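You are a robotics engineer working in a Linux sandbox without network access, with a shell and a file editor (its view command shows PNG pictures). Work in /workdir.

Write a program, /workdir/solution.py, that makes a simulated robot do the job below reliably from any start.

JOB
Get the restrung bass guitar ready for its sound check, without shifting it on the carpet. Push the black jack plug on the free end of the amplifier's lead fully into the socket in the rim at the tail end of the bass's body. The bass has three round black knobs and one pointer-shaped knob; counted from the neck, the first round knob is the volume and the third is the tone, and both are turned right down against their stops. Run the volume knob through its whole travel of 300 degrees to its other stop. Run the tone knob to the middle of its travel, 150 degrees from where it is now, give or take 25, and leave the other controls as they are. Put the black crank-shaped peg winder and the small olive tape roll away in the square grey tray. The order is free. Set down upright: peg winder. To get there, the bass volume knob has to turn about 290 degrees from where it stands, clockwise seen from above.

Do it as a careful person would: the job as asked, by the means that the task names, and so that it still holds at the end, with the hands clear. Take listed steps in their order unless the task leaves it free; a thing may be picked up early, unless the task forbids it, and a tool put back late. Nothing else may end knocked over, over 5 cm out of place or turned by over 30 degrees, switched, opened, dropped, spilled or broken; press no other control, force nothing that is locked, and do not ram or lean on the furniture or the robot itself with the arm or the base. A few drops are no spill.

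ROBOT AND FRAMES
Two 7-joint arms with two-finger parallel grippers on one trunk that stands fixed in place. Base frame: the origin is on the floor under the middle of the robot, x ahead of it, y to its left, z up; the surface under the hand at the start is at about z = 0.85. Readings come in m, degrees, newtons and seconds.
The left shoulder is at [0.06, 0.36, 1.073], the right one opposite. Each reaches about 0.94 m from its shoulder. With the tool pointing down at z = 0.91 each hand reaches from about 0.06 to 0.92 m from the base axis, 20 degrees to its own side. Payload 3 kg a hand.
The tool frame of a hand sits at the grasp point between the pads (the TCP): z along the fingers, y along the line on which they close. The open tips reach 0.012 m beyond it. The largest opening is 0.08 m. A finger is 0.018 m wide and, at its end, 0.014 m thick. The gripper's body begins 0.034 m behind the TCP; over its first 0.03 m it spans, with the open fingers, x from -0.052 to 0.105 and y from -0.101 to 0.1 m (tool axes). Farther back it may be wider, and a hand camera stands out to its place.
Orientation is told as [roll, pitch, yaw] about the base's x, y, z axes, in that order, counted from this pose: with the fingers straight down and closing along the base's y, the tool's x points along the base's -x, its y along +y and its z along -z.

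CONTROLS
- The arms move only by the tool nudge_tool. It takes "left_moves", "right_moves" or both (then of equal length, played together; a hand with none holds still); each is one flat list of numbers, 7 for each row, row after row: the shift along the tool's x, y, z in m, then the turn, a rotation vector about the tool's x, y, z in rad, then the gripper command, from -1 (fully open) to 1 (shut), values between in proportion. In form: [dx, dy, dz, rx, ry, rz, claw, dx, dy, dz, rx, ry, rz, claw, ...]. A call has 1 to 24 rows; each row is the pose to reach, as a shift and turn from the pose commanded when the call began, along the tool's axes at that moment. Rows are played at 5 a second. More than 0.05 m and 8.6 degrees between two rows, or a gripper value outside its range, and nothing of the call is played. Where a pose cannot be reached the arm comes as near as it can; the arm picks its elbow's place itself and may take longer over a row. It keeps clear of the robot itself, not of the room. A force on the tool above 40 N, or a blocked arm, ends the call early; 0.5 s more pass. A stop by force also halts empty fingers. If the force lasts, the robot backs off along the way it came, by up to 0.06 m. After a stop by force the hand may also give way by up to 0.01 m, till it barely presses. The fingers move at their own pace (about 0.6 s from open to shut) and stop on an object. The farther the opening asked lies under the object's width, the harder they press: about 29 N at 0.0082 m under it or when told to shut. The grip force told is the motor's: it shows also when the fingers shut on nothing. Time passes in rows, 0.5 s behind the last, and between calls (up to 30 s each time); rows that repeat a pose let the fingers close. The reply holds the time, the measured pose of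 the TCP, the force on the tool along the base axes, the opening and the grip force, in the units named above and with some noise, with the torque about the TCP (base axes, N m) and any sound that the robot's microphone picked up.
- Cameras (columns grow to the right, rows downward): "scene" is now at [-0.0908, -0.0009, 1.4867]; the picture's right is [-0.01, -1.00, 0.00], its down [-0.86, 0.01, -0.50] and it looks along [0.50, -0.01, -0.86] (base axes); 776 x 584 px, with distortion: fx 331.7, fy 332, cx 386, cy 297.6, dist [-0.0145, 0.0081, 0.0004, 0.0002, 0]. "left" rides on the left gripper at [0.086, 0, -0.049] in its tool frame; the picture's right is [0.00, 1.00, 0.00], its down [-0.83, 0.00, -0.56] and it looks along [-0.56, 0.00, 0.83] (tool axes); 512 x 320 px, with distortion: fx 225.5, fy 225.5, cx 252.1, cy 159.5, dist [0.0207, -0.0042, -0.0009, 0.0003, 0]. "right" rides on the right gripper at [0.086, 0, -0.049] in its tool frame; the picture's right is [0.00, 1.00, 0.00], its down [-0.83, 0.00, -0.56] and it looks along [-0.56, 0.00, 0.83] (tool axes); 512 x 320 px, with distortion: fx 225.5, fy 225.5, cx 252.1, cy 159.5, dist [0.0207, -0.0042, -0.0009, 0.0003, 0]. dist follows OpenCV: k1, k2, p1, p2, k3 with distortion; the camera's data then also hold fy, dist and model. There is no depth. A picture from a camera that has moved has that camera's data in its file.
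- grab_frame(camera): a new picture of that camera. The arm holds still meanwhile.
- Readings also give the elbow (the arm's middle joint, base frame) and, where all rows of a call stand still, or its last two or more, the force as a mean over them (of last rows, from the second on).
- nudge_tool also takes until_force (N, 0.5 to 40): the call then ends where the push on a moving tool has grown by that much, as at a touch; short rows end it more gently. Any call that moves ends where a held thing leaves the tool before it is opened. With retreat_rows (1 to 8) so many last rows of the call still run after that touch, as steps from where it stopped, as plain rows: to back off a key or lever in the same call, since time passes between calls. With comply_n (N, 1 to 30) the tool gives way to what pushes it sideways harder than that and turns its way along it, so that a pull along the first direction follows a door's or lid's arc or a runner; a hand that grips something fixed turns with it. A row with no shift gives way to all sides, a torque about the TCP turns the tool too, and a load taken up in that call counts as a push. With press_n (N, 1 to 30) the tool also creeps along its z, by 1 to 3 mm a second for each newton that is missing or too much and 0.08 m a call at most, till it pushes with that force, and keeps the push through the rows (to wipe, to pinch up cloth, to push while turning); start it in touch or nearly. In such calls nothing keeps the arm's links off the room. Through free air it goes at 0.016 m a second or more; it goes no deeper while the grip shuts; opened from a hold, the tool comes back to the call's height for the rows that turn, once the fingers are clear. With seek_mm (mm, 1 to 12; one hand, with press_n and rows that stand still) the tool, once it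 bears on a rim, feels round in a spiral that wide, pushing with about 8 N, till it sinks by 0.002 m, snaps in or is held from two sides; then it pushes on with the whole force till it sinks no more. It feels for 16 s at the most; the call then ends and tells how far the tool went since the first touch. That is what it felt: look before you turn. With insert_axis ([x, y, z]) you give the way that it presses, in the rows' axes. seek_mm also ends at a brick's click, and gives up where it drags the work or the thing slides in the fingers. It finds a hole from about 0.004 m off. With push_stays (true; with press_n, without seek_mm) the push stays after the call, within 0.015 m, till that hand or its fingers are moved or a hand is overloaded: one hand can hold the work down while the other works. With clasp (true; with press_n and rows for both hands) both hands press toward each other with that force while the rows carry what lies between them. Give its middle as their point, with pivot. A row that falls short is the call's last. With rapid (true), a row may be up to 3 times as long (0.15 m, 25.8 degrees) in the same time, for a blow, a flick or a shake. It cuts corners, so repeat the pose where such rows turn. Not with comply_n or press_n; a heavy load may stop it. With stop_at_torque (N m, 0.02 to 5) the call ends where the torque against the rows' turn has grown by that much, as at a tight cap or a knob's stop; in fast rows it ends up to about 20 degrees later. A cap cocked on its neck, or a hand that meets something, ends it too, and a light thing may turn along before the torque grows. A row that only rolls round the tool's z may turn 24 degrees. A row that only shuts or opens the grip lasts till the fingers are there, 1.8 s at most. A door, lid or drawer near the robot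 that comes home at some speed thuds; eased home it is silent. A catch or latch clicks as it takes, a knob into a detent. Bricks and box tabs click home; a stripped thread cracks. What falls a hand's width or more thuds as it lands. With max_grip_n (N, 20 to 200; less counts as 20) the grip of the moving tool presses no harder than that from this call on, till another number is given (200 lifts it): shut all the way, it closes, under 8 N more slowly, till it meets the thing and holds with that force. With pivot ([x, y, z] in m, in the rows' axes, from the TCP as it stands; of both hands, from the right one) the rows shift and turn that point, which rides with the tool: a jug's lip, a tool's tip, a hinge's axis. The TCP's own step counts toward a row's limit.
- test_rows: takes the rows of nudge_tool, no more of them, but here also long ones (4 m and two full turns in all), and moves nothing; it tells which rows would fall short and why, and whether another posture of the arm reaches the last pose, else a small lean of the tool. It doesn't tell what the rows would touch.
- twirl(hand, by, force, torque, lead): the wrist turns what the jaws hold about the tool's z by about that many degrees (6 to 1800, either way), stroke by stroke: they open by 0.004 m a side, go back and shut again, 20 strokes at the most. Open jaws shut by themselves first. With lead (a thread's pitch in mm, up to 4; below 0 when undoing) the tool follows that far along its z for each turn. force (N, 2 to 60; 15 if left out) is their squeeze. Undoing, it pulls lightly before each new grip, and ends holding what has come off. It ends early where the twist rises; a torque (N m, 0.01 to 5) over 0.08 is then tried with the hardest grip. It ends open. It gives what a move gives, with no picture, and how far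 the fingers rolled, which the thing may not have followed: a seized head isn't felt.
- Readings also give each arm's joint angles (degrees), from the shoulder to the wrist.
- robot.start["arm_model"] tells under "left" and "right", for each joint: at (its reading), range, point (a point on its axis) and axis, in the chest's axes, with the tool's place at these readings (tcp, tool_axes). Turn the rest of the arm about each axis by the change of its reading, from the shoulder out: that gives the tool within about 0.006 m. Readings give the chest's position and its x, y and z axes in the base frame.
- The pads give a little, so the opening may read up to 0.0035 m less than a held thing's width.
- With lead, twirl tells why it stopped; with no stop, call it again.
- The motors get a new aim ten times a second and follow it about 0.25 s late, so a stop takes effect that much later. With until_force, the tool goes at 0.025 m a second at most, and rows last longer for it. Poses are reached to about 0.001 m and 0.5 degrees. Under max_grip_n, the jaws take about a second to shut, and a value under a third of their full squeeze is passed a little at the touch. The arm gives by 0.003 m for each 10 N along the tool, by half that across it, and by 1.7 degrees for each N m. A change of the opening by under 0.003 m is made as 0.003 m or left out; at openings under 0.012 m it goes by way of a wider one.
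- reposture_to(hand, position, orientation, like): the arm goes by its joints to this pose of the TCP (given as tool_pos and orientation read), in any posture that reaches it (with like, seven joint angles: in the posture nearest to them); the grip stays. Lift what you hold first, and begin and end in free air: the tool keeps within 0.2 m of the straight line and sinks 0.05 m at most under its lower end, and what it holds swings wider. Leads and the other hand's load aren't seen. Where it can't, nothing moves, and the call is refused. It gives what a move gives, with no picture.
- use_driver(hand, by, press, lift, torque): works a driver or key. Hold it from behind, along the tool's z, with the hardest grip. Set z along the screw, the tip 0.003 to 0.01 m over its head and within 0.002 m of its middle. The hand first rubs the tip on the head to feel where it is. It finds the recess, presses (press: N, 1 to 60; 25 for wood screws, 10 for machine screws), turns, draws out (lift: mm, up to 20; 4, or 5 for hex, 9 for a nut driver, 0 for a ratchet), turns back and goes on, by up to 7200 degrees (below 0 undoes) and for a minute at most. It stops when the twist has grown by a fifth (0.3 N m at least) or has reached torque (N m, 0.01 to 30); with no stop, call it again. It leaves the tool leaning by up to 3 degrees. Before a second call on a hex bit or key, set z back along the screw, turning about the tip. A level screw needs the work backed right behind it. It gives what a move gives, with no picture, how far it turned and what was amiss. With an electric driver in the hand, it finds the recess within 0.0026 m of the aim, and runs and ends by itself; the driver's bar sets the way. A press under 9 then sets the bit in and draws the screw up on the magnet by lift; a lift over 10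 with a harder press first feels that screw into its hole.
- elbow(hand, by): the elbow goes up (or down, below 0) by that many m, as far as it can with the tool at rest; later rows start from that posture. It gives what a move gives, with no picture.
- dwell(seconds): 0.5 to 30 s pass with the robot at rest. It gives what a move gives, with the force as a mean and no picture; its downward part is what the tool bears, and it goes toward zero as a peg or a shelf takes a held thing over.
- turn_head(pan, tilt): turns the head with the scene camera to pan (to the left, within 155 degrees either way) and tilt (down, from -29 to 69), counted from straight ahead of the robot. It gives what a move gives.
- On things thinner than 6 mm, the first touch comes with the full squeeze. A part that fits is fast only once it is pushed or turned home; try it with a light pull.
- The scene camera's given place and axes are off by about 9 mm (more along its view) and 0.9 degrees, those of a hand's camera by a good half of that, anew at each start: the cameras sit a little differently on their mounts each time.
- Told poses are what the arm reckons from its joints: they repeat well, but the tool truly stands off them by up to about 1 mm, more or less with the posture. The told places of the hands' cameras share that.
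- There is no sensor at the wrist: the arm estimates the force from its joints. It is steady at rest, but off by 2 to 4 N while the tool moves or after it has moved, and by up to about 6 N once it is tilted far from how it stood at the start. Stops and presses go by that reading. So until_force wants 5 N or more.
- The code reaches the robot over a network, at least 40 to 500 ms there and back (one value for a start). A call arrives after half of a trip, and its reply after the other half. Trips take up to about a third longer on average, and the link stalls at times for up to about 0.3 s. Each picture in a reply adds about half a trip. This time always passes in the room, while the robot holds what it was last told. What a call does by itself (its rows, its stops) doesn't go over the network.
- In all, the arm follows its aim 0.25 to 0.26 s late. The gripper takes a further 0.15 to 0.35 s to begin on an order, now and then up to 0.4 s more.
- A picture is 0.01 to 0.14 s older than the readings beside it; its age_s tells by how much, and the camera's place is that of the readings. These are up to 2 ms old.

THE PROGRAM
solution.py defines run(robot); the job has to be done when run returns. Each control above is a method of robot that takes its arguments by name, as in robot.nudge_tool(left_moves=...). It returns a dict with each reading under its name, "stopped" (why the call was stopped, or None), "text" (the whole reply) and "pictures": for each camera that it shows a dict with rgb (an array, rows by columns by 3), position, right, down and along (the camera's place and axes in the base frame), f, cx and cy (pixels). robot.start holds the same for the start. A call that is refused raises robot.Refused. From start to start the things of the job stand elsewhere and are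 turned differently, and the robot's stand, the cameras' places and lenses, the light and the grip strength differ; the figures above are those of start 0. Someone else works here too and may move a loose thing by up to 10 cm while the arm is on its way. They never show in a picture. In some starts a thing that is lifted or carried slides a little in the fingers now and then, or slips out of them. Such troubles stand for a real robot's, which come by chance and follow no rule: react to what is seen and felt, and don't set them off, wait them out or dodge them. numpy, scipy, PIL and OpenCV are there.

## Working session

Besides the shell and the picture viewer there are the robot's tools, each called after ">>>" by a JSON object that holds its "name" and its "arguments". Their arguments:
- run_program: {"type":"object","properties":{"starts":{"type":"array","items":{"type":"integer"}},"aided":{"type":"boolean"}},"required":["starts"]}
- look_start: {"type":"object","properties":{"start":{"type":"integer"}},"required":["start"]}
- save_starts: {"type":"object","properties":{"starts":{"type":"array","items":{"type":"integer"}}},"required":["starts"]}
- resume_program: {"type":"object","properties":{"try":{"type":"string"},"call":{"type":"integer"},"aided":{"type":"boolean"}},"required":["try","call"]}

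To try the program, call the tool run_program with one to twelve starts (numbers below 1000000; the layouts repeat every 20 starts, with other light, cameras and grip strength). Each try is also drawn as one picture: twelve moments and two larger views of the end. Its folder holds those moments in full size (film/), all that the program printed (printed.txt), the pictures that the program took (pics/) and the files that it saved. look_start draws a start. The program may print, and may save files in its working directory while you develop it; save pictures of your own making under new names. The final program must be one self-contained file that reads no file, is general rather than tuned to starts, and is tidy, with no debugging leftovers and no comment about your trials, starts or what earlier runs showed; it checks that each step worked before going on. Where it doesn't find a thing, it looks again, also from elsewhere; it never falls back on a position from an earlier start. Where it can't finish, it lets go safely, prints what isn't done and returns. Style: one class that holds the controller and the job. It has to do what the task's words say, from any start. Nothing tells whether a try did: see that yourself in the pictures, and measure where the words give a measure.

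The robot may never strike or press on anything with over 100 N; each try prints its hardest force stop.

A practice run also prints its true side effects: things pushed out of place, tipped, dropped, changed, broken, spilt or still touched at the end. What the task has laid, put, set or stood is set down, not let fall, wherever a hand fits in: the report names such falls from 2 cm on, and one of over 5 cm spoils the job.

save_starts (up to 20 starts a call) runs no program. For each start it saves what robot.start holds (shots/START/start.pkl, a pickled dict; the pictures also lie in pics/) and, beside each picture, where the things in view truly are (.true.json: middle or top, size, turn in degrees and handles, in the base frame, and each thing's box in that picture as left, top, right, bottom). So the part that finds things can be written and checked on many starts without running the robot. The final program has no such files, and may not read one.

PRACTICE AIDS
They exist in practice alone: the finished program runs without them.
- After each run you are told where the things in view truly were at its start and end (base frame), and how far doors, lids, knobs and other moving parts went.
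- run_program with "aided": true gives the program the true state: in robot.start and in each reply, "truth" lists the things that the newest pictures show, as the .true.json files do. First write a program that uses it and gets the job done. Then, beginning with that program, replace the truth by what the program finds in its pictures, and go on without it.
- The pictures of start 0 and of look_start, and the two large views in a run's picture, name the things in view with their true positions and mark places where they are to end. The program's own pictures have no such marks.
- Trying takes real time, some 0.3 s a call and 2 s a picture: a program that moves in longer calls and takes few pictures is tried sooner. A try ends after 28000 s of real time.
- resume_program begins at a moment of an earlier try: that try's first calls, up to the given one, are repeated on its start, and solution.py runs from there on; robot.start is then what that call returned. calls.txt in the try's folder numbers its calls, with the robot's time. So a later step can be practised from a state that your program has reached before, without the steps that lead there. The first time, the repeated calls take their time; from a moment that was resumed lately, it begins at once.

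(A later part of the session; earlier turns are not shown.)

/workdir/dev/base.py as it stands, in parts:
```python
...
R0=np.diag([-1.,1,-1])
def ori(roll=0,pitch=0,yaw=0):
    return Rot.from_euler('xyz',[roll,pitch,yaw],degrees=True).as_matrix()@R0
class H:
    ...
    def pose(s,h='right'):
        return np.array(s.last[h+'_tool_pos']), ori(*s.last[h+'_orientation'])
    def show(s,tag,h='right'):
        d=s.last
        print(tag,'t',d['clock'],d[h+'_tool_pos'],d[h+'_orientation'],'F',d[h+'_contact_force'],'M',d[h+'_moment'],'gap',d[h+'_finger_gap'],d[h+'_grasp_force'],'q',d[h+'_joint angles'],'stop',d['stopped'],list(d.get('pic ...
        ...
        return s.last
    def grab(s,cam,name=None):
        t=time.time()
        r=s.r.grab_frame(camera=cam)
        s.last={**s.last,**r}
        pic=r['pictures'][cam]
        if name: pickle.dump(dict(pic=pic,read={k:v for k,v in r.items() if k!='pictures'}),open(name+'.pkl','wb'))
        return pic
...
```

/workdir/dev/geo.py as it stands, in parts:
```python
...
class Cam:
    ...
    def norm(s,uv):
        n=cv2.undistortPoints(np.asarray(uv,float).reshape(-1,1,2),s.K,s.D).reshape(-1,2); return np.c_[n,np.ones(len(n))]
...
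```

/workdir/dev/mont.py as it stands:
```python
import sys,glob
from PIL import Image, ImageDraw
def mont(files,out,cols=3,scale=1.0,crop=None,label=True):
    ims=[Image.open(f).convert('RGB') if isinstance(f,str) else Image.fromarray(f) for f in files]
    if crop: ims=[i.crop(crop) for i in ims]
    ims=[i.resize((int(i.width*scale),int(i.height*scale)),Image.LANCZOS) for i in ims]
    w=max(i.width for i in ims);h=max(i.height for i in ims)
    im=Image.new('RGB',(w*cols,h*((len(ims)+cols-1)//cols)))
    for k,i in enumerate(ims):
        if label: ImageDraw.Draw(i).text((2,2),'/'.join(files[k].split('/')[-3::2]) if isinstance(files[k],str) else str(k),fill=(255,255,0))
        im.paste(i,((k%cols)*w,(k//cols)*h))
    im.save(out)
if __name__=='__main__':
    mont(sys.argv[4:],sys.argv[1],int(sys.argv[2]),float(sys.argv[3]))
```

>>> {"name": "run_program", "arguments": {"starts": [0], "aided": true}}

```text
start 0: the program ran to its end; ended at 59 s after 45 calls; force stops 0; side effects: none; picture: runs/004_start0/film.png
truly, at the start (base frame, m): black jack plug middle [0.583, -0.4, 0.856], turned -90.0 degrees; bass guitar middle [0.566, 0.244, 0.911], turned 38.0 degrees; bass volume knob middle [0.675, -0.101, 0.904], turned to 0.0 degrees (shut 0.0, open 300.0); bass tone knob middle [0.684, -0.187, 0.898], turned to 0.0 degrees (shut 0.0, open 300.0); peg winder middle [0.498, -0.457, 0.887], turned -111.0 degrees; grey tray top [0.38, -0.478, 0.854], turned -26.0 degrees; olive masking tape roll middle [0.561, -0.729, 0.859], turned 15.0 degrees; grey tray middle [0.38, -0.478, 0.862], turned -26.0 degrees
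truly, at the end (base frame, m): black jack plug middle [0.583, -0.4, 0.856], turned -90.0 degrees; bass guitar middle [0.567, 0.244, 0.911], turned 38.0 degrees; bass volume knob middle [0.675, -0.101, 0.904], turned to 0.0 degrees (shut 0.0, open 300.0); bass tone knob middle [0.684, -0.187, 0.898], turned to 150.0 degrees (shut 0.0, open 300.0); peg winder middle [0.498, -0.457, 0.887], turned -111.0 degrees; grey tray top [0.38, -0.478, 0.854], turned -26.0 degrees; olive masking tape roll middle [0.561, -0.729, 0.859], turned 15.0 degrees; bass boost knob middle [0.684, -0.144, 0.901], turned to 20.0 degrees (shut 0.0, open 300.0); preamp switch middle [0.654, -0.058, 0.908], turned to 22.0 degrees (shut -22.0, open 22.0); filter pointer knob middle [0.668, -0.225, 0.894], turned to 135.0 degrees (shut 0.0, open 150.0); wood chip middle [0.824, -0.164, 0.851], turned -121.0 degrees; copper desoldering braid middle [0.843, -0.029, 0.853]; contact cleaner can middle [0.929, -0.114, 0.907], turned -70.0 degrees; solder spool middle [0.836, 0.058, 0.874], turned -10.0 degrees; yoghurt cup middle [0.791, 0.099, 0.877], turned -15.0 degrees; desoldering wick spool middle [0.924, -0.046, 0.867], turned 40.0 degrees
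truly, parts that move: bass volume knob turns from 0 (shut) to 300 (open) degrees: 0 at the start, 0 to 0 on the way, 0 at the end; bass tone knob turns from 0 (shut) to 300 (open) degrees: 0 at the start, 0 to 150 on the way, 150 at the end; bass boost knob turns from 0 (shut) to 300 (open) degrees: 20 at the start, 20 to 20 on the way, 20 at the end; filter pointer knob turns from 0 (shut) to 150 (open) degrees: 135 at the start, 135 to 135 on the way, 135 at the end; preamp switch turns from -22 (shut) to 22 (open) degrees: 22 at the start, 22 to 22 on the way, 22 at the end
-0.1273, 0.9497] [-3.4, 3.2, -137.4] F [1.0, -0.9, -0.1] M [-0.12, 0.16, -0.04] gap 0.0 23.4 q [77.5, 87.4, -98.3, 96.2, 90.9, 99.4, 118.9] stop None []
open t 44.1 [0.677, -0.1273, 0.9497] [-3.4, 3.2, -137.4] F [1.1, -1.1, -0.1] M [-0.11, 0.15, -0.03] gap 0.0299 0.0 q [77.5, 87.4, -98.3, 96.2, 90.9, 99.4, 118.9] stop None []
down t 49.2 [0.6772, -0.1253, 0.9485] [-3.4, 3.2, -136.9] F [-0.3, -1.3, -0.9] M [0.11, -0.05, 0.02] gap 0.0299 0.1 q [77.6, 87.3, -98.2, 96.0, 91.0, 99.3, 118.6] stop None []
grip t 51.3 [0.6772, -0.1253, 0.9486] [-3.4, 3.2, -136.9] F [-0.2, -1.4, -0.7] M [0.1, -0.05, 0.03] gap 0.0 22.2 q [77.6, 87.3, -98.2, 96.0, 91.0, 99.3, 118.6] stop None []
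turn0 t 52.5 [0.6772, -0.1253, 0.9486] [-3.4, 3.2, -136.9] F [-0.3, -1.2, -0.7] M [0.1, -0.08, 0.03] gap 0.0 21.4 q [77.6, 87.3, -98.2, 96.0, 91.0, 99.3, 118.6] stop None []
turn1 t 53.6 [0.6772, -0.1253, 0.9486] [-3.4, 3.2, -136.9] F [-0.3, -1.4, -0.7] M [0.11, -0.05, 0.03] gap 0.0 22.4 q [77.6, 87.3, -98.2, 96.0, 91.0, 99.3, 118.6] stop None []
turn2 t 54.7 [0.6772, -0.1253, 0.9486] [-3.4, 3.2, -136.9] F [-0.2, -1.1, -0.8] M [0.09, -0.05, 0.03] gap 0.0 21.5 q [77.6, 87.3, -98.2, 96.0, 91.0, 99.3, 118.6] stop None []
stop t 56.0 [0.6772, -0.1253, 0.9485] [-3.4, 3.2, -136.9] F [-0.2, -1.2, -0.7] M [0.11, -0.05, 0.04] gap 0.0 21.0 q [77.6, 87.3, -98.2, 96.0, 91.0, 99.3, 118.6] stop None []
clock: 56.0
left_tool_pos: [0.4499, 0.3001, 1.2798]
left_orientation: [0.0, -0.1, 0.0]
left_contact_force: [0.4, 0.4, 0.7]
left_moment: [-0.04, 0.09, -0.07]
left_finger_gap: 0.0799
left_grasp_force: 0.0
left_joint angles: [18.4, -28.1, -7.0, 115.8, -3.3, 92.0, 12.1]
left_elbow: [-0.0089, 0.3941, 1.39]
right_tool_pos: [0.6772, -0.1253, 0.9485]
right_orientation: [-3.4, 3.2, -136.9]
right_contact_force: [-0.2, -1.2, -0.7]
right_moment: [0.11, -0.05, 0.04]
right_finger_gap: 0.0
right_grasp_force: 21.0
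right_joint angles: [77.6, 87.3, -98.2, 96.0, 91.0, 99.3, 118.6]
right_elbow: [0.2069, -0.07, 1.099]
right hand out of reach, approached as far as the arm can: row 2 (row 2: joint 7 at its end (1 is at the shoulder); short by 0.0 m and 4.0 degrees)
right joints allow a turn about the tool's z of: [0.0, -320.0]
chest position: [0.0003, -0.0001, 1.073]
chest axes: [[1.0, 0.0, 0.0], [0.0, 1.0, 0.0], [0.0, 0.0, 1.0]]
head pan, tilt: [-0.6, 59.9]
open t 57.5 [0.6772, -0.1253, 0.9486] [-3.4, 3.2, -136.9] F [-0.2, -1.2, -0.8] M [0.1, -0.06, 0.02] gap 0.0299 0.0 q [77.6, 87.3, -98.2, 96.0, 91.0, 99.3, 118.6] stop None []
```

```bash
cd /workdir; head -22 runs/004_start0/printed.txt | cut -c1-220; P=runs/004_start0/pics; python3 dev/mont.py /tmp/a.png 3 1.0 $(ls $P/*_right.png | tail -n +2 | head -6) $(ls $P/*_scene.png | tail -n +2)
```

```text
over t 5.7 [0.6839, -0.1942, 1.0043] [-0.7, -4.5, 100.0] F [1.3, 0.9, 0.3] M [-0.06, 0.08, 0.03] gap 0.0338 0.0 q [17.0, 19.9, -3.5, 102.0, 6.6, 57.4, -89.8] stop None []
over t 8.1 [0.6837, -0.1887, 0.9342] [-0.8, -4.5, 100.4] F [1.2, -0.3, -0.3] M [0.08, 0.03, -0.02] gap 0.0338 0.1 q [16.6, 25.0, -2.4, 105.2, 7.2, 48.9, -90.6] stop None []
down t 10.8 [0.6839, -0.1872, 0.906] [-0.8, -4.5, 99.9] F [0.4, 0.0, -0.9] M [0.06, 0.12, 0.08] gap 0.0338 0.0 q [16.5, 27.6, -2.0, 105.8, 7.5, 45.7, -90.3] stop None []
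grip t 13.5 [0.6838, -0.1872, 0.9061] [-0.8, -4.5, 99.9] F [-3.2, -0.3, 0.1] M [0.04, 0.03, 0.1] gap 0.0256 16.8 q [16.5, 27.6, -2.0, 105.8, 7.5, 45.7, -90.3] stop None []
[230.0, -150.0]
turn0 t 15.6 [0.6843, -0.1872, 0.9062] [1.5, -4.4, 69.6] F [-0.6, 0.7, 0.4] M [0.16, 0.03, -0.08] gap 0.0256 17.2 q [20.6, 27.8, -6.5, 105.7, 10.5, 45.9, -62.0] stop None []
turn1 t 17.2 [0.6845, -0.1875, 0.9062] [3.4, -3.1, 39.6] F [0.7, -1.0, 0.7] M [0.16, -0.04, 0.05] gap 0.0256 16.6 q [26.4, 28.3, -12.8, 105.5, 14.4, 46.3, -34.5] stop None []
turn2 t 18.8 [0.6848, -0.1879, 0.9061] [4.3, -0.6, 9.6] F [0.7, -2.9, 1.2] M [0.16, -0.03, 0.0] gap 0.0256 17.4 q [30.5, 29.0, -17.4, 105.0, 17.2, 47.3, -6.2] stop None []
turn3 t 20.3 [0.6848, -0.1884, 0.9061] [4.2, 1.6, -20.3] F [0.7, -3.5, -0.5] M [-0.09, 0.28, -0.05] gap 0.0256 17.2 q [34.3, 29.7, -21.7, 104.9, 20.3, 47.9, 21.8] stop None []
turn4 t 21.8 [0.6845, -0.1888, 0.9061] [2.9, 3.4, -50.3] F [-0.9, -4.5, 1.0] M [-0.17, 0.12, 0.15] gap 0.0256 17.2 q [39.9, 30.9, -28.0, 104.9, 24.6, 48.6, 49.2] stop None []
open t 24.3 [0.6845, -0.1887, 0.9061] [2.9, 3.3, -50.3] F [1.2, 1.2, 0.5] M [-0.19, 0.19, 0.15] gap 0.0295 0.0 q [39.9, 30.9, -28.0, 104.9, 24.6, 48.6, 49.2] stop None []
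over t 29.7 [0.677, -0.1269, 0.9498] [-3.4, 3.2, -137.4] F [1.2, -1.0, -0.3] M [-0.13, 0.15, -0.02] gap 0.0295 0.1 q [77.6, 87.4, -98.4, 96.2, 91.0, 99.4, 118.9] stop None []
over t 30.9 [0.677, -0.1273, 0.9497] [-3.4, 3.2, -137.4] F [1.0, -0.9, -0.2] M [-0.14, 0.14, -0.03] gap 0.0295 0.1 q [77.5, 87.4, -98.3, 96.2, 90.9, 99.4, 118.9] stop None []
down t 33.2 [0.677, -0.1273, 0.9497] [-3.4, 3.2, -137.4] F [1.2, -1.0, -0.2] M [-0.1, 0.15, -0.03] gap 0.0295 0.0 q [77.5, 87.4, -98.3, 96.2, 90.9, 99.4, 118.9] stop None []
grip t 35.2 [0.677, -0.1273, 0.9497] [-3.4, 3.2, -137.4] F [1.1, -0.9, -0.1] M [-0.15, 0.17, -0.01] gap 0.0 22.5 q [77.5, 87.4, -98.3, 96.2, 90.9, 99.4, 118.9] stop None []
[0.0, -320.0]
turn0 t 36.3 [0.677, -0.1273, 0.9497] [-3.4, 3.2, -137.4] F [0.9, -1.0, -0.1] M [-0.11, 0.12, -0.02] gap 0.0 22.8 q [77.5, 87.4, -98.3, 96.2, 90.9, 99.4, 118.9] stop None []
turn1 t 37.5 [0.677, -0.1272, 0.9497] [-3.4, 3.2, -137.4] F [1.2, -0.9, -0.1] M [-0.12, 0.15, -0.04] gap 0.0 22.6 q [77.5, 87.4, -98.3, 96.2, 90.9, 99.4, 118.9] stop None []
turn2 t 38.6 [0.677, -0.1272, 0.9497] [-3.4, 3.2, -137.4] F [0.8, -0.9, 0.0] M [-0.13, 0.13, -0.03] gap 0.0 22.7 q [77.5, 87.4, -98.3, 96.2, 90.9, 99.4, 118.9] stop None []
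turn3 t 39.7 [0.677, -0.1273, 0.9497] [-3.4, 3.2, -137.4] F [1.1, -0.9, -0.1] M [-0.14, 0.15, -0.02] gap 0.0 22.2 q [77.5, 87.4, -98.3, 96.2, 90.9, 99.4, 118.9] stop None []
turn4 t 40.8 [0.677, -0.1272, 0.9497] [-3.4, 3.2, -137.4] F [1.1, -0.8, -0.3] M [-0.14, 0.17, -0.03] gap 0.0 22.6 q [77.5, 87.4, -98.3, 96.2, 90.9, 99.4, 118.9] stop None []
turn5 t 41.9 [0.677, -0.1273, 0.9497] [-3.4, 3.2, -137.4] F [1.0, -0.9, -0.1] M [-0.12, 0.16, -0.04] gap 0.0 23.4 q [77.5, 87.4, -98.3, 96.2, 90.9, 99.4, 118.9] stop None []
```

View /tmp/a.png

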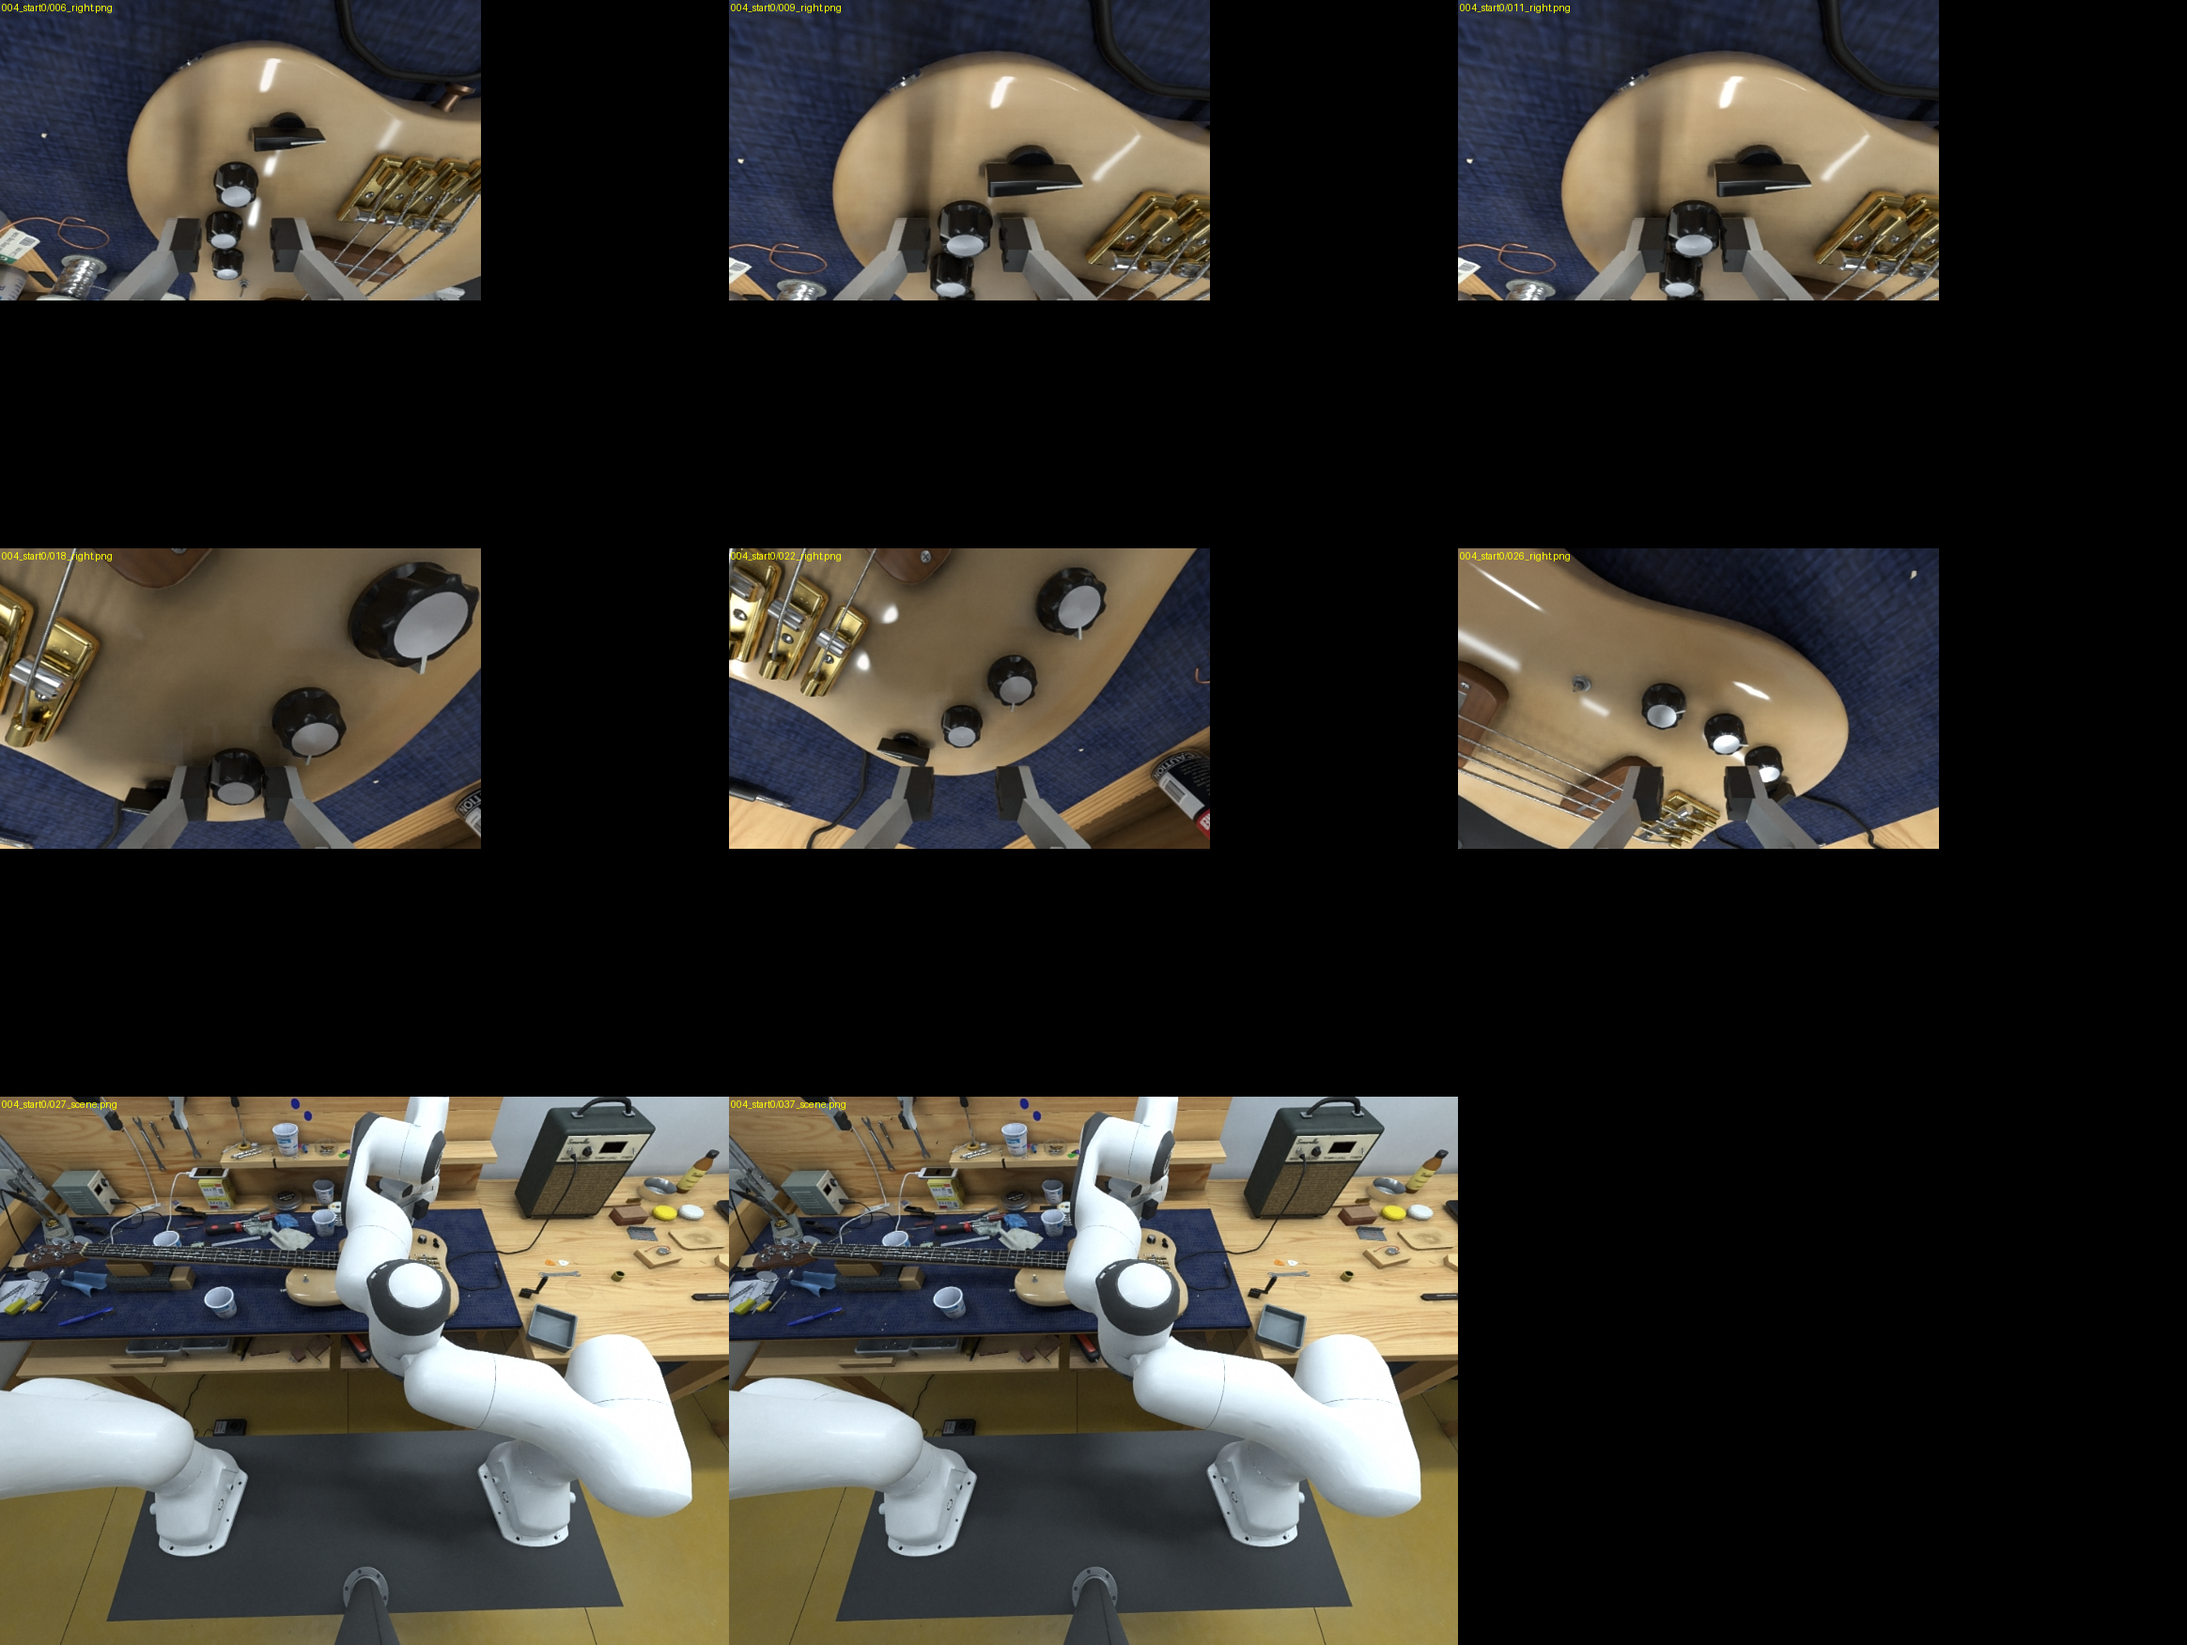

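```bash
cd /workdir; python3 - <<'EOF'
s=open('dev/base.py').read()
a=s.index('    def go(');b=s.index('    def grab(')
s=s[:a]+'''    def split(s,p,R):
        z=-R[:,2]; ax=np.cross([0,0,1.],z); n=np.linalg.norm(ax)
        sw=ax/n*np.arctan2(n,z[2]) if n>1e-9 else np.zeros(3)
        M=Rot.from_rotvec(-sw).as_matrix()@R@R0
        az=np.degrees(np.arctan2(p[1]+0.36,p[0]-0.06))
        yaw=(np.degrees(np.arctan2(M[1,0],M[0,0]))-az+135)%360-135+az
        return sw,yaw
    def go(s,p,R=None,h='right',claw=None,step=0.045,turn=7.5,hold=0,**kw):
        for _ in range(6):
            p0,Rc=s.pose(h); p=np.array(p,float)
            Rt=Rc if R is None else R
            s0,y0=s.split(p0,Rc); s1,y1=s.split(p,Rt)
            n=max(1,int(np.ceil(max(np.linalg.norm(p-p0)/step,np.hypot(y1-y0,np.degrees(np.linalg.norm(s1-s0)))/turn))))
            if claw is not None: s.claw[h]=claw
            rows=[]
            m=min(n,22-hold)
            for i in list(range(1,m+1))+[m]*hold:
                t=i/n; Ri=Rot.from_rotvec(s0+t*(s1-s0)).as_matrix()@ori(0,0,y0+t*(y1-y0))
                rows+=list(Rc.T@(p-p0)*t)+list(Rot.from_matrix(Rc.T@Ri).as_rotvec())+[s.claw[h]]
            s.last=s.r.nudge_tool(**{h+'_moves':[float(x) for x in rows]},**kw)
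            s.extra()
            if m==n or s.last['stopped']: break
        return s.last
    def extra(s):
        for l in s.last['text'].split('\\n'):
            if not l.startswith(('clock','left_','right_','chest','head pan','right joints allow','left joints allow')): print('   >>',l)
'''+s[b:]
open('dev/base.py','w').write(s)
EOF
cat dev/base.py > solution.py; cat >> solution.py <<'EOF'
def run(robot):
    h=H(robot)
    up=np.array([0,-0.08,1.]); up/=np.linalg.norm(up)
    T=Rot.from_rotvec(np.cross([0,0,1],up)).as_matrix()
    def Rk(yaw): return T@ori(0,0,yaw)
    def claw(g): return 1-2*g/0.08
    h.go([0.45,0.3,1.28],ori(0,0,0),h='left')
    cap=np.array([0.675,-0.1015,0.9112])
    h.go(cap+up*0.06,Rk(140),claw=claw(0.034)); h.go(cap+up*0.025,Rk(140)); h.show('over')
    for k in range(4):
        h.go(cap+up*0.001,Rk(140),step=0.01); h.show('down')
        h.go(h.pose()[0],claw=1,max_grip_n=20); h.show('grip')
        h.go(cap+up*0.001,Rk(140-70)); h.show('turned')
        if k==3:
            rows=[]
            for i in range(1,21): rows+=[0,0,0,0,0,np.radians(1.5*i),1]
            h.last=robot.nudge_tool(right_moves=rows,stop_at_torque=0.15); h.show('stop'); h.extra()
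        h.go(h.pose()[0],claw=claw(0.034)); h.show('open')
    h.go(cap+up*0.04); h.grab('right','h')
    h.go([0.60,-0.3,1.0],ori(0,0,30))
    h.go([0.587,-0.3995,0.95],ori(0,0,0),claw=claw(0.03))
    h.go([0.587,-0.3995,0.88],ori(0,0,0)); h.grab('right','p0')
    h.go([0.587,-0.3995,0.8632],ori(0,0,0),step=0.005); h.show('down'); h.grab('right','p1')
    h.go(h.pose()[0],claw=1,max_grip_n=200); h.show('grip'); h.grab('right','p2')
    p,R=h.pose(); front=R.T@(np.array([0.5992,-0.3992,0.8562])-p); print(front)
    h.go(p+[0,0,0.03],R,step=0.015); h.show('lift'); h.grab('right','p3')
    S=np.array([0.7194,-0.242,0.868]); Rs=ori(0,-3.3,127.4); a=-Rs[:,0]; print(a)
    h.go(S-a*0.06-Rs@front+[0,0,0.02],Rs,step=0.02,turn=5); h.show('carry'); h.grab('right','p4');h.grab('scene')
    h.go(S-a*0.036-Rs@front,Rs,step=0.01); h.go(S-a*0.036-Rs@front,Rs,step=0.01,hold=2); h.show('before'); h.grab('right','p5')
    for d in (0.032,0.028,0.025,0.022,0.018,0.014,0.010,0.007,0.004,0.002,0.0):
        h.go(S-a*d-Rs@front,Rs,step=0.002,hold=2,until_force=20); h.show('in %.3f'%d); print('    depth',((h.pose()[0]+Rs@front-S)@Rs).round(4),'F',(np.array(h.last['right_contact_force'])@Rs).round(1))
        if h.last['stopped']: break
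    h.grab('right','p6')
EOF
```

```text
(no output)
```

>>> {"name": "run_program", "arguments": {"starts": [0], "aided": true}}

```text
start 0: the program ran to its end; ended at 97 s after 51 calls; force stops 0; side effects: lead plug is still touched; picture: runs/005_start0/film.png
truly, at the start (base frame, m): black jack plug middle [0.583, -0.4, 0.856], turned -90.0 degrees; bass guitar middle [0.566, 0.244, 0.911], turned 38.0 degrees; bass volume knob middle [0.675, -0.101, 0.904], turned to 0.0 degrees (shut 0.0, open 300.0); bass tone knob middle [0.684, -0.187, 0.898], turned to 0.0 degrees (shut 0.0, open 300.0); peg winder middle [0.498, -0.457, 0.887], turned -111.0 degrees; grey tray top [0.38, -0.478, 0.854], turned -26.0 degrees; olive masking tape roll middle [0.561, -0.729, 0.859], turned 15.0 degrees; grey tray middle [0.38, -0.478, 0.862], turned -26.0 degrees
truly, at the end (base frame, m): black jack plug middle [0.731, -0.257, 0.867], turned 37.0 degrees; bass guitar middle [0.568, 0.244, 0.911], turned 38.0 degrees; bass volume knob middle [0.675, -0.102, 0.904], turned to 299.7 degrees (shut 0.0, open 300.0); bass tone knob middle [0.684, -0.187, 0.898], turned to 0.0 degrees (shut 0.0, open 300.0); peg winder middle [0.498, -0.457, 0.887], turned -111.0 degrees; grey tray top [0.38, -0.478, 0.854], turned -26.0 degrees; filter pointer knob middle [0.668, -0.226, 0.894], turned to 135.0 degrees (shut 0.0, open 150.0); bass boost knob middle [0.685, -0.145, 0.901], turned to 20.0 degrees (shut 0.0, open 300.0); wood chip middle [0.824, -0.164, 0.851], turned -121.0 degrees; instrument lead middle [0.718, -0.408, 0.887]; contact cleaner can middle [0.929, -0.114, 0.907], turned -70.0 degrees; copper desoldering braid middle [0.843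, -0.029, 0.853]; desoldering wick spool middle [0.924, -0.046, 0.867], turned 40.0 degrees; orange guitar pick middle [0.628, -0.565, 0.851], turned -121.0 degrees; solder spool middle [0.836, 0.058, 0.874], turned -10.0 degrees; empty string packet middle [0.925, 0.03, 0.85], its own corners [[0.946, 0.08, 0.85], [0.88, 0.0, 0.85], [0.905, -0.021, 0.85], [0.971, 0.059, 0.85]], 100% lying open
truly, parts that move: bass volume knob turns from 0 (shut) to 300 (open) degrees: 0 at the start, 0 to 299.7 on the way, 299.7 at the end; bass tone knob turns from 0 (shut) to 300 (open) degrees: 0 at the start, 0 to 0 on the way, 0 at the end; bass boost knob turns from 0 (shut) to 300 (open) degrees: 20 at the start, 20 to 20 on the way, 20 at the end; filter pointer knob turns from 0 (shut) to 150 (open) degrees: 135 at the start, 135 to 135 on the way, 135 at the end; preamp switch turns from -22 (shut) to 22 (open) degrees: 22 at the start, 22 to 22 on the way, 22 at the end
.7471, -0.2774, 0.873] [0.1, -3.4, 127.6] F [0.9, -0.7, 0.5] M [-0.07, 0.06, -0.03] gap 0.0112 29.4 q [5.4, 39.1, 1.1, 90.8, 2.8, 51.9, -123.2] stop None []
    depth [ 0.0324  0.0001 -0.0001] F [ 1.1 -0.3 -0.6]
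in 0.028 t 80.9 [0.7449, -0.2738, 0.873] [-0.3, -3.2, 127.6] F [1.4, -1.4, -0.3] M [0.07, 0.14, -0.05] gap 0.0112 28.3 q [5.6, 38.6, 1.1, 92.0, 2.8, 50.9, -122.8] stop None []
    depth [ 0.0282 -0.0003  0.0002] F [ 2.  -0.3  0.2]
in 0.025 t 82.6 [0.7426, -0.2714, 0.8734] [0.1, -3.5, 127.1] F [1.8, -0.3, -0.9] M [0.05, 0.23, -0.05] gap 0.0112 29.0 q [5.8, 38.5, 1.2, 92.0, 2.9, 51.4, -122.1] stop None []
    depth [ 0.0249  0.     -0.    ] F [ 1.4 -1.2  0.8]
in 0.022 t 84.3 [0.7409, -0.2689, 0.874] [0.4, -3.1, 127.5] F [1.8, -0.2, -0.8] M [0.07, 0.05, -0.01] gap 0.0112 29.0 q [6.2, 38.2, 1.0, 92.3, 2.3, 51.4, -121.9] stop None []
    depth [ 0.0218 -0.0001 -0.0005] F [ 1.3 -1.3  0.7]
in 0.018 t 86.0 [0.7382, -0.2659, 0.8734] [-0.3, -3.2, 127.5] F [0.9, 0.5, -0.8] M [-0.11, 0.17, 0.0] gap 0.0112 29.2 q [6.2, 37.6, 1.4, 93.5, 2.7, 50.2, -122.0] stop None []
    depth [0.0178 0.0002 0.0004] F [ 0.2 -1.   0.8]
in 0.014 t 87.8 [0.7363, -0.2626, 0.8737] [0.0, -3.4, 127.0] F [1.4, 0.3, -0.5] M [0.05, 0.21, 0.01] gap 0.0112 29.0 q [6.4, 37.6, 1.4, 93.6, 2.8, 50.6, -121.3] stop None []
    depth [ 0.0141 -0.0003  0.0003] F [ 0.6 -1.3  0.5]
in 0.010 t 89.7 [0.7335, -0.26, 0.8749] [0.0, -3.4, 127.5] F [2.3, -0.3, -0.5] M [0.1, 0.16, 0.03] gap 0.0112 29.3 q [6.5, 37.0, 1.5, 94.3, 2.7, 50.4, -121.4] stop None []
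    depth [ 0.0102  0.0003 -0.0007] F [ 1.7 -1.6  0.4]
in 0.007 t 91.5 [0.732, -0.2571, 0.8742] [0.0, -3.4, 127.5] F [1.5, 0.1, 0.1] M [0.12, 0.17, -0.06] gap 0.0112 29.6 q [6.7, 36.9, 1.6, 94.6, 2.6, 50.2, -121.2] stop None []
    depth [ 0.0071 -0.0002  0.0002] F [ 0.8 -1.3 -0.1]
in 0.004 t 93.2 [0.7298, -0.255, 0.8747] [-0.1, -3.1, 127.4] F [1.5, -0.1, -0.7] M [0.08, 0.05, -0.01] gap 0.0112 29.1 q [7.1, 36.4, 1.5, 95.4, 2.4, 49.6, -120.6] stop None []
    depth [ 0.004   0.0003 -0.0002] F [ 1.  -1.1  0.6]
in 0.002 t 94.9 [0.7293, -0.2541, 0.8744] [-0.1, -3.0, 127.4] F [3.2, -2.4, -1.2] M [0.0, 0.13, 0.02] gap 0.0112 29.3 q [7.1, 36.4, 1.5, 95.6, 2.3, 49.5, -120.5] stop None []
    depth [0.003  0.0001 0.0002] F [ 3.9 -1.1  1. ]
in 0.000 t 96.6 [0.7292, -0.2541, 0.8745] [0.2, -3.1, 127.2] F [7.3, -5.5, -1.5] M [-0.1, 0.16, 0.01] gap 0.0112 29.4 q [7.2, 36.4, 1.5, 95.3, 2.2, 50.0, -120.3] stop None []
    depth [0.003  0.0002 0.0001] F [ 8.9 -2.5  1. ]
```

```bash
cd /workdir; head -34 runs/005_start0/printed.txt | cut -c1-200; P=runs/005_start0/pics; python3 dev/mont.py /tmp/a.png 3 1.1 $(ls $P/*_right.png | tail -n +2) ; python3 -c "
from PIL import Image; import glob
Image.open(sorted(glob.glob('$P/*scene.png'))[-1]).crop((380,0,776,300)).resize((1188,900),Image.LANCZOS).save('/tmp/b.png')"
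```

```text
over t 8.1 [0.6747, -0.1036, 0.9366] [-3.5, -3.0, 139.7] F [1.3, 1.3, 0.1] M [-0.01, 0.14, -0.07] gap 0.0338 0.1 q [22.2, 27.6, -0.5, 100.8, 5.8, 50.0, -121.5] stop None []
down t 9.7 [0.6746, -0.1018, 0.9124] [-3.4, -3.0, 140.1] F [-0.1, 0.6, -0.1] M [-0.01, -0.06, 0.11] gap 0.0338 0.1 q [22.0, 29.9, -0.1, 101.1, 5.8, 47.6, -121.9] stop None []
grip t 11.9 [0.6744, -0.102, 0.9123] [-3.4, -3.0, 140.1] F [-0.1, 0.8, -0.5] M [0.02, 0.02, 0.21] gap 0.0256 17.0 q [22.1, 29.8, -0.1, 101.1, 5.8, 47.6, -121.9] stop None []
turned t 14.8 [0.6747, -0.1019, 0.9123] [1.5, -4.2, 70.0] F [-3.3, -2.3, 0.1] M [-0.08, 0.04, 0.01] gap 0.0256 17.0 q [32.8, 30.5, -12.2, 100.9, 13.8, 48.2, -56.8] stop None []
open t 17.0 [0.6747, -0.1019, 0.9123] [1.5, -4.2, 69.9] F [1.7, 0.2, -0.9] M [-0.03, 0.12, 0.02] gap 0.0335 0.1 q [32.8, 30.4, -12.1, 101.0, 13.8, 48.2, -56.7] stop None []
down t 20.0 [0.6756, -0.1004, 0.9122] [-3.9, -3.1, 140.3] F [0.8, -0.2, 0.1] M [0.12, -0.05, -0.11] gap 0.0335 0.0 q [20.4, 30.0, 1.8, 101.0, 5.1, 47.2, -121.7] stop None []
grip t 22.6 [0.6744, -0.1019, 0.912] [-3.6, -3.0, 140.1] F [-2.8, -1.9, 1.2] M [-0.15, 0.26, -0.03] gap 0.0248 16.2 q [20.5, 29.8, 1.6, 101.3, 4.9, 47.2, -121.4] stop None []
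turned t 25.6 [0.6749, -0.1015, 0.9119] [1.5, -4.2, 70.1] F [-3.6, -3.0, 2.5] M [0.01, 0.18, 0.09] gap 0.0248 16.9 q [31.4, 30.4, -10.6, 100.8, 12.8, 48.2, -56.3] stop None []
open t 27.5 [0.6749, -0.1016, 0.9119] [1.5, -4.2, 70.1] F [1.2, -0.4, 0.4] M [-0.01, 0.06, 0.08] gap 0.0338 0.0 q [31.4, 30.4, -10.5, 100.9, 12.8, 48.2, -56.3] stop None []
down t 30.4 [0.6765, -0.1007, 0.9123] [-3.8, -3.2, 140.3] F [1.7, -1.0, 0.7] M [0.19, 0.24, 0.13] gap 0.0338 0.0 q [19.1, 30.1, 3.2, 100.8, 4.1, 47.3, -121.1] stop None []
grip t 32.6 [0.6754, -0.1026, 0.912] [-3.5, -2.8, 139.9] F [-3.3, -5.3, 0.2] M [0.19, 0.24, 0.03] gap 0.0259 17.4 q [19.3, 29.9, 2.9, 101.2, 3.6, 47.2, -120.4] stop None []
turned t 35.6 [0.6745, -0.1031, 0.912] [1.6, -4.1, 70.1] F [-5.5, -7.8, 1.7] M [-0.13, 0.05, 0.2] gap 0.0259 17.0 q [30.1, 30.2, -9.3, 100.9, 11.8, 48.2, -55.8] stop None []
open t 37.5 [0.6745, -0.1031, 0.9121] [1.7, -4.3, 70.0] F [1.5, -0.2, 1.0] M [0.1, 0.11, 0.11] gap 0.0338 0.1 q [30.0, 30.1, -9.1, 101.1, 12.0, 48.1, -55.9] stop None []
down t 40.5 [0.6769, -0.0981, 0.9127] [-3.8, -3.0, 140.3] F [0.9, -1.2, 0.7] M [0.16, 0.1, 0.07] gap 0.0338 0.1 q [18.3, 30.3, 4.4, 100.6, 3.0, 47.3, -120.1] stop None []
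grip t 42.2 [0.6734, -0.1009, 0.9127] [-3.5, -3.1, 140.0] F [-10.3, -8.5, 3.4] M [-0.1, 0.26, 0.16] gap 0.0238 17.9 q [18.2, 29.9, 4.4, 101.2, 3.0, 47.5, -120.0] stop None []
turned t 45.2 [0.6759, -0.1004, 0.9128] [1.7, -4.4, 70.3] F [-10.5, -5.6, 2.3] M [0.07, 0.14, 0.03] gap 0.0238 17.5 q [28.9, 30.4, -7.8, 100.5, 11.1, 48.2, -55.5] stop None []
stop t 49.4 [0.6767, -0.1003, 0.9129] [3.0, -3.5, 51.6] F [1.5, 0.2, 0.3] M [0.05, -0.04, 0.09] gap 0.0238 18.2 q [31.3, 30.7, -10.5, 100.1, 13.0, 48.7, -37.9] stop stopped in row 15 (right hand): the
   >> stopped in row 15 (right hand): the torque grew by the amount asked; the commanded pose is now the measured one
open t 50.9 [0.6767, -0.1003, 0.9128] [3.0, -3.5, 51.6] F [1.1, -0.6, 0.3] M [0.05, -0.02, 0.07] gap 0.0338 0.1 q [31.3, 30.7, -10.5, 100.1, 13.0, 48.7, -37.8] stop None []
down t 60.2 [0.5869, -0.3999, 0.8636] [-0.3, 0.0, 0.1] F [1.2, -0.9, 1.8] M [0.15, 0.22, -0.09] gap 0.0299 0.0 q [21.5, 18.1, -24.9, 131.6, 13.5, 32.6, -13.8] stop None []
grip t 62.4 [0.587, -0.3998, 0.8637] [-0.3, 0.0, 0.1] F [1.1, -0.6, 1.7] M [0.13, 0.2, -0.05] gap 0.0112 29.1 q [21.5, 18.0, -24.9, 131.6, 13.5, 32.6, -13.8] stop None []
[-0.01220103  0.00061797  0.00749687]
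lift t 64.5 [0.5869, -0.4, 0.8942] [-0.3, 0.0, 0.1] F [1.5, -0.3, 0.5] M [-0.01, 0.21, -0.01] gap 0.0112 28.3 q [22.6, 13.9, -26.5, 131.6, 10.0, 36.3, -11.4] stop None []
[-0.6063687   0.79309734  0.05756403]
carry t 72.1 [0.7641, -0.2994, 0.891] [0.0, -3.4, 127.3] F [0.7, -1.6, 0.5] M [0.28, 0.17, 0.0] gap 0.0112 28.8 q [4.0, 40.2, 0.4, 86.1, 3.1, 55.7, -124.8] stop None []
before t 76.6 [0.749, -0.2801, 0.8719] [0.1, -3.4, 127.2] F [1.5, -0.7, 0.6] M [-0.14, 0.09, 0.06] gap 0.0112 29.2 q [5.3, 39.5, 0.9, 90.3, 2.9, 52.0, -123.0] stop None []
in 0.032 t 79.0 [0.7471, -0.2774, 0.873] [0.1, -3.4, 127.6] F [0.9, -0.7, 0.5] M [-0.07, 0.06, -0.03] gap 0.0112 29.4 q [5.4, 39.1, 1.1, 90.8, 2.8, 51.9, -123.2] stop None []
    depth [ 0.0324  0.0001 -0.0001] F [ 1.1 -0.3 -0.6]
in 0.028 t 80.9 [0.7449, -0.2738, 0.873] [-0.3, -3.2, 127.6] F [1.4, -1.4, -0.3] M [0.07, 0.14, -0.05] gap 0.0112 28.3 q [5.6, 38.6, 1.1, 92.0, 2.8, 50.9, -122.8] stop None []
    depth [ 0.0282 -0.0003  0.0002] F [ 2.  -0.3  0.2]
in 0.025 t 82.6 [0.7426, -0.2714, 0.8734] [0.1, -3.5, 127.1] F [1.8, -0.3, -0.9] M [0.05, 0.23, -0.05] gap 0.0112 29.0 q [5.8, 38.5, 1.2, 92.0, 2.9, 51.4, -122.1] stop None []
    depth [ 0.0249  0.     -0.    ] F [ 1.4 -1.2  0.8]
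in 0.022 t 84.3 [0.7409, -0.2689, 0.874] [0.4, -3.1, 127.5] F [1.8, -0.2, -0.8] M [0.07, 0.05, -0.01] gap 0.0112 29.0 q [6.2, 38.2, 1.0, 92.3, 2.3, 51.4, -121.9] stop None []
    depth [ 0.0218 -0.0001 -0.0005] F [ 1.3 -1.3  0.7]
```

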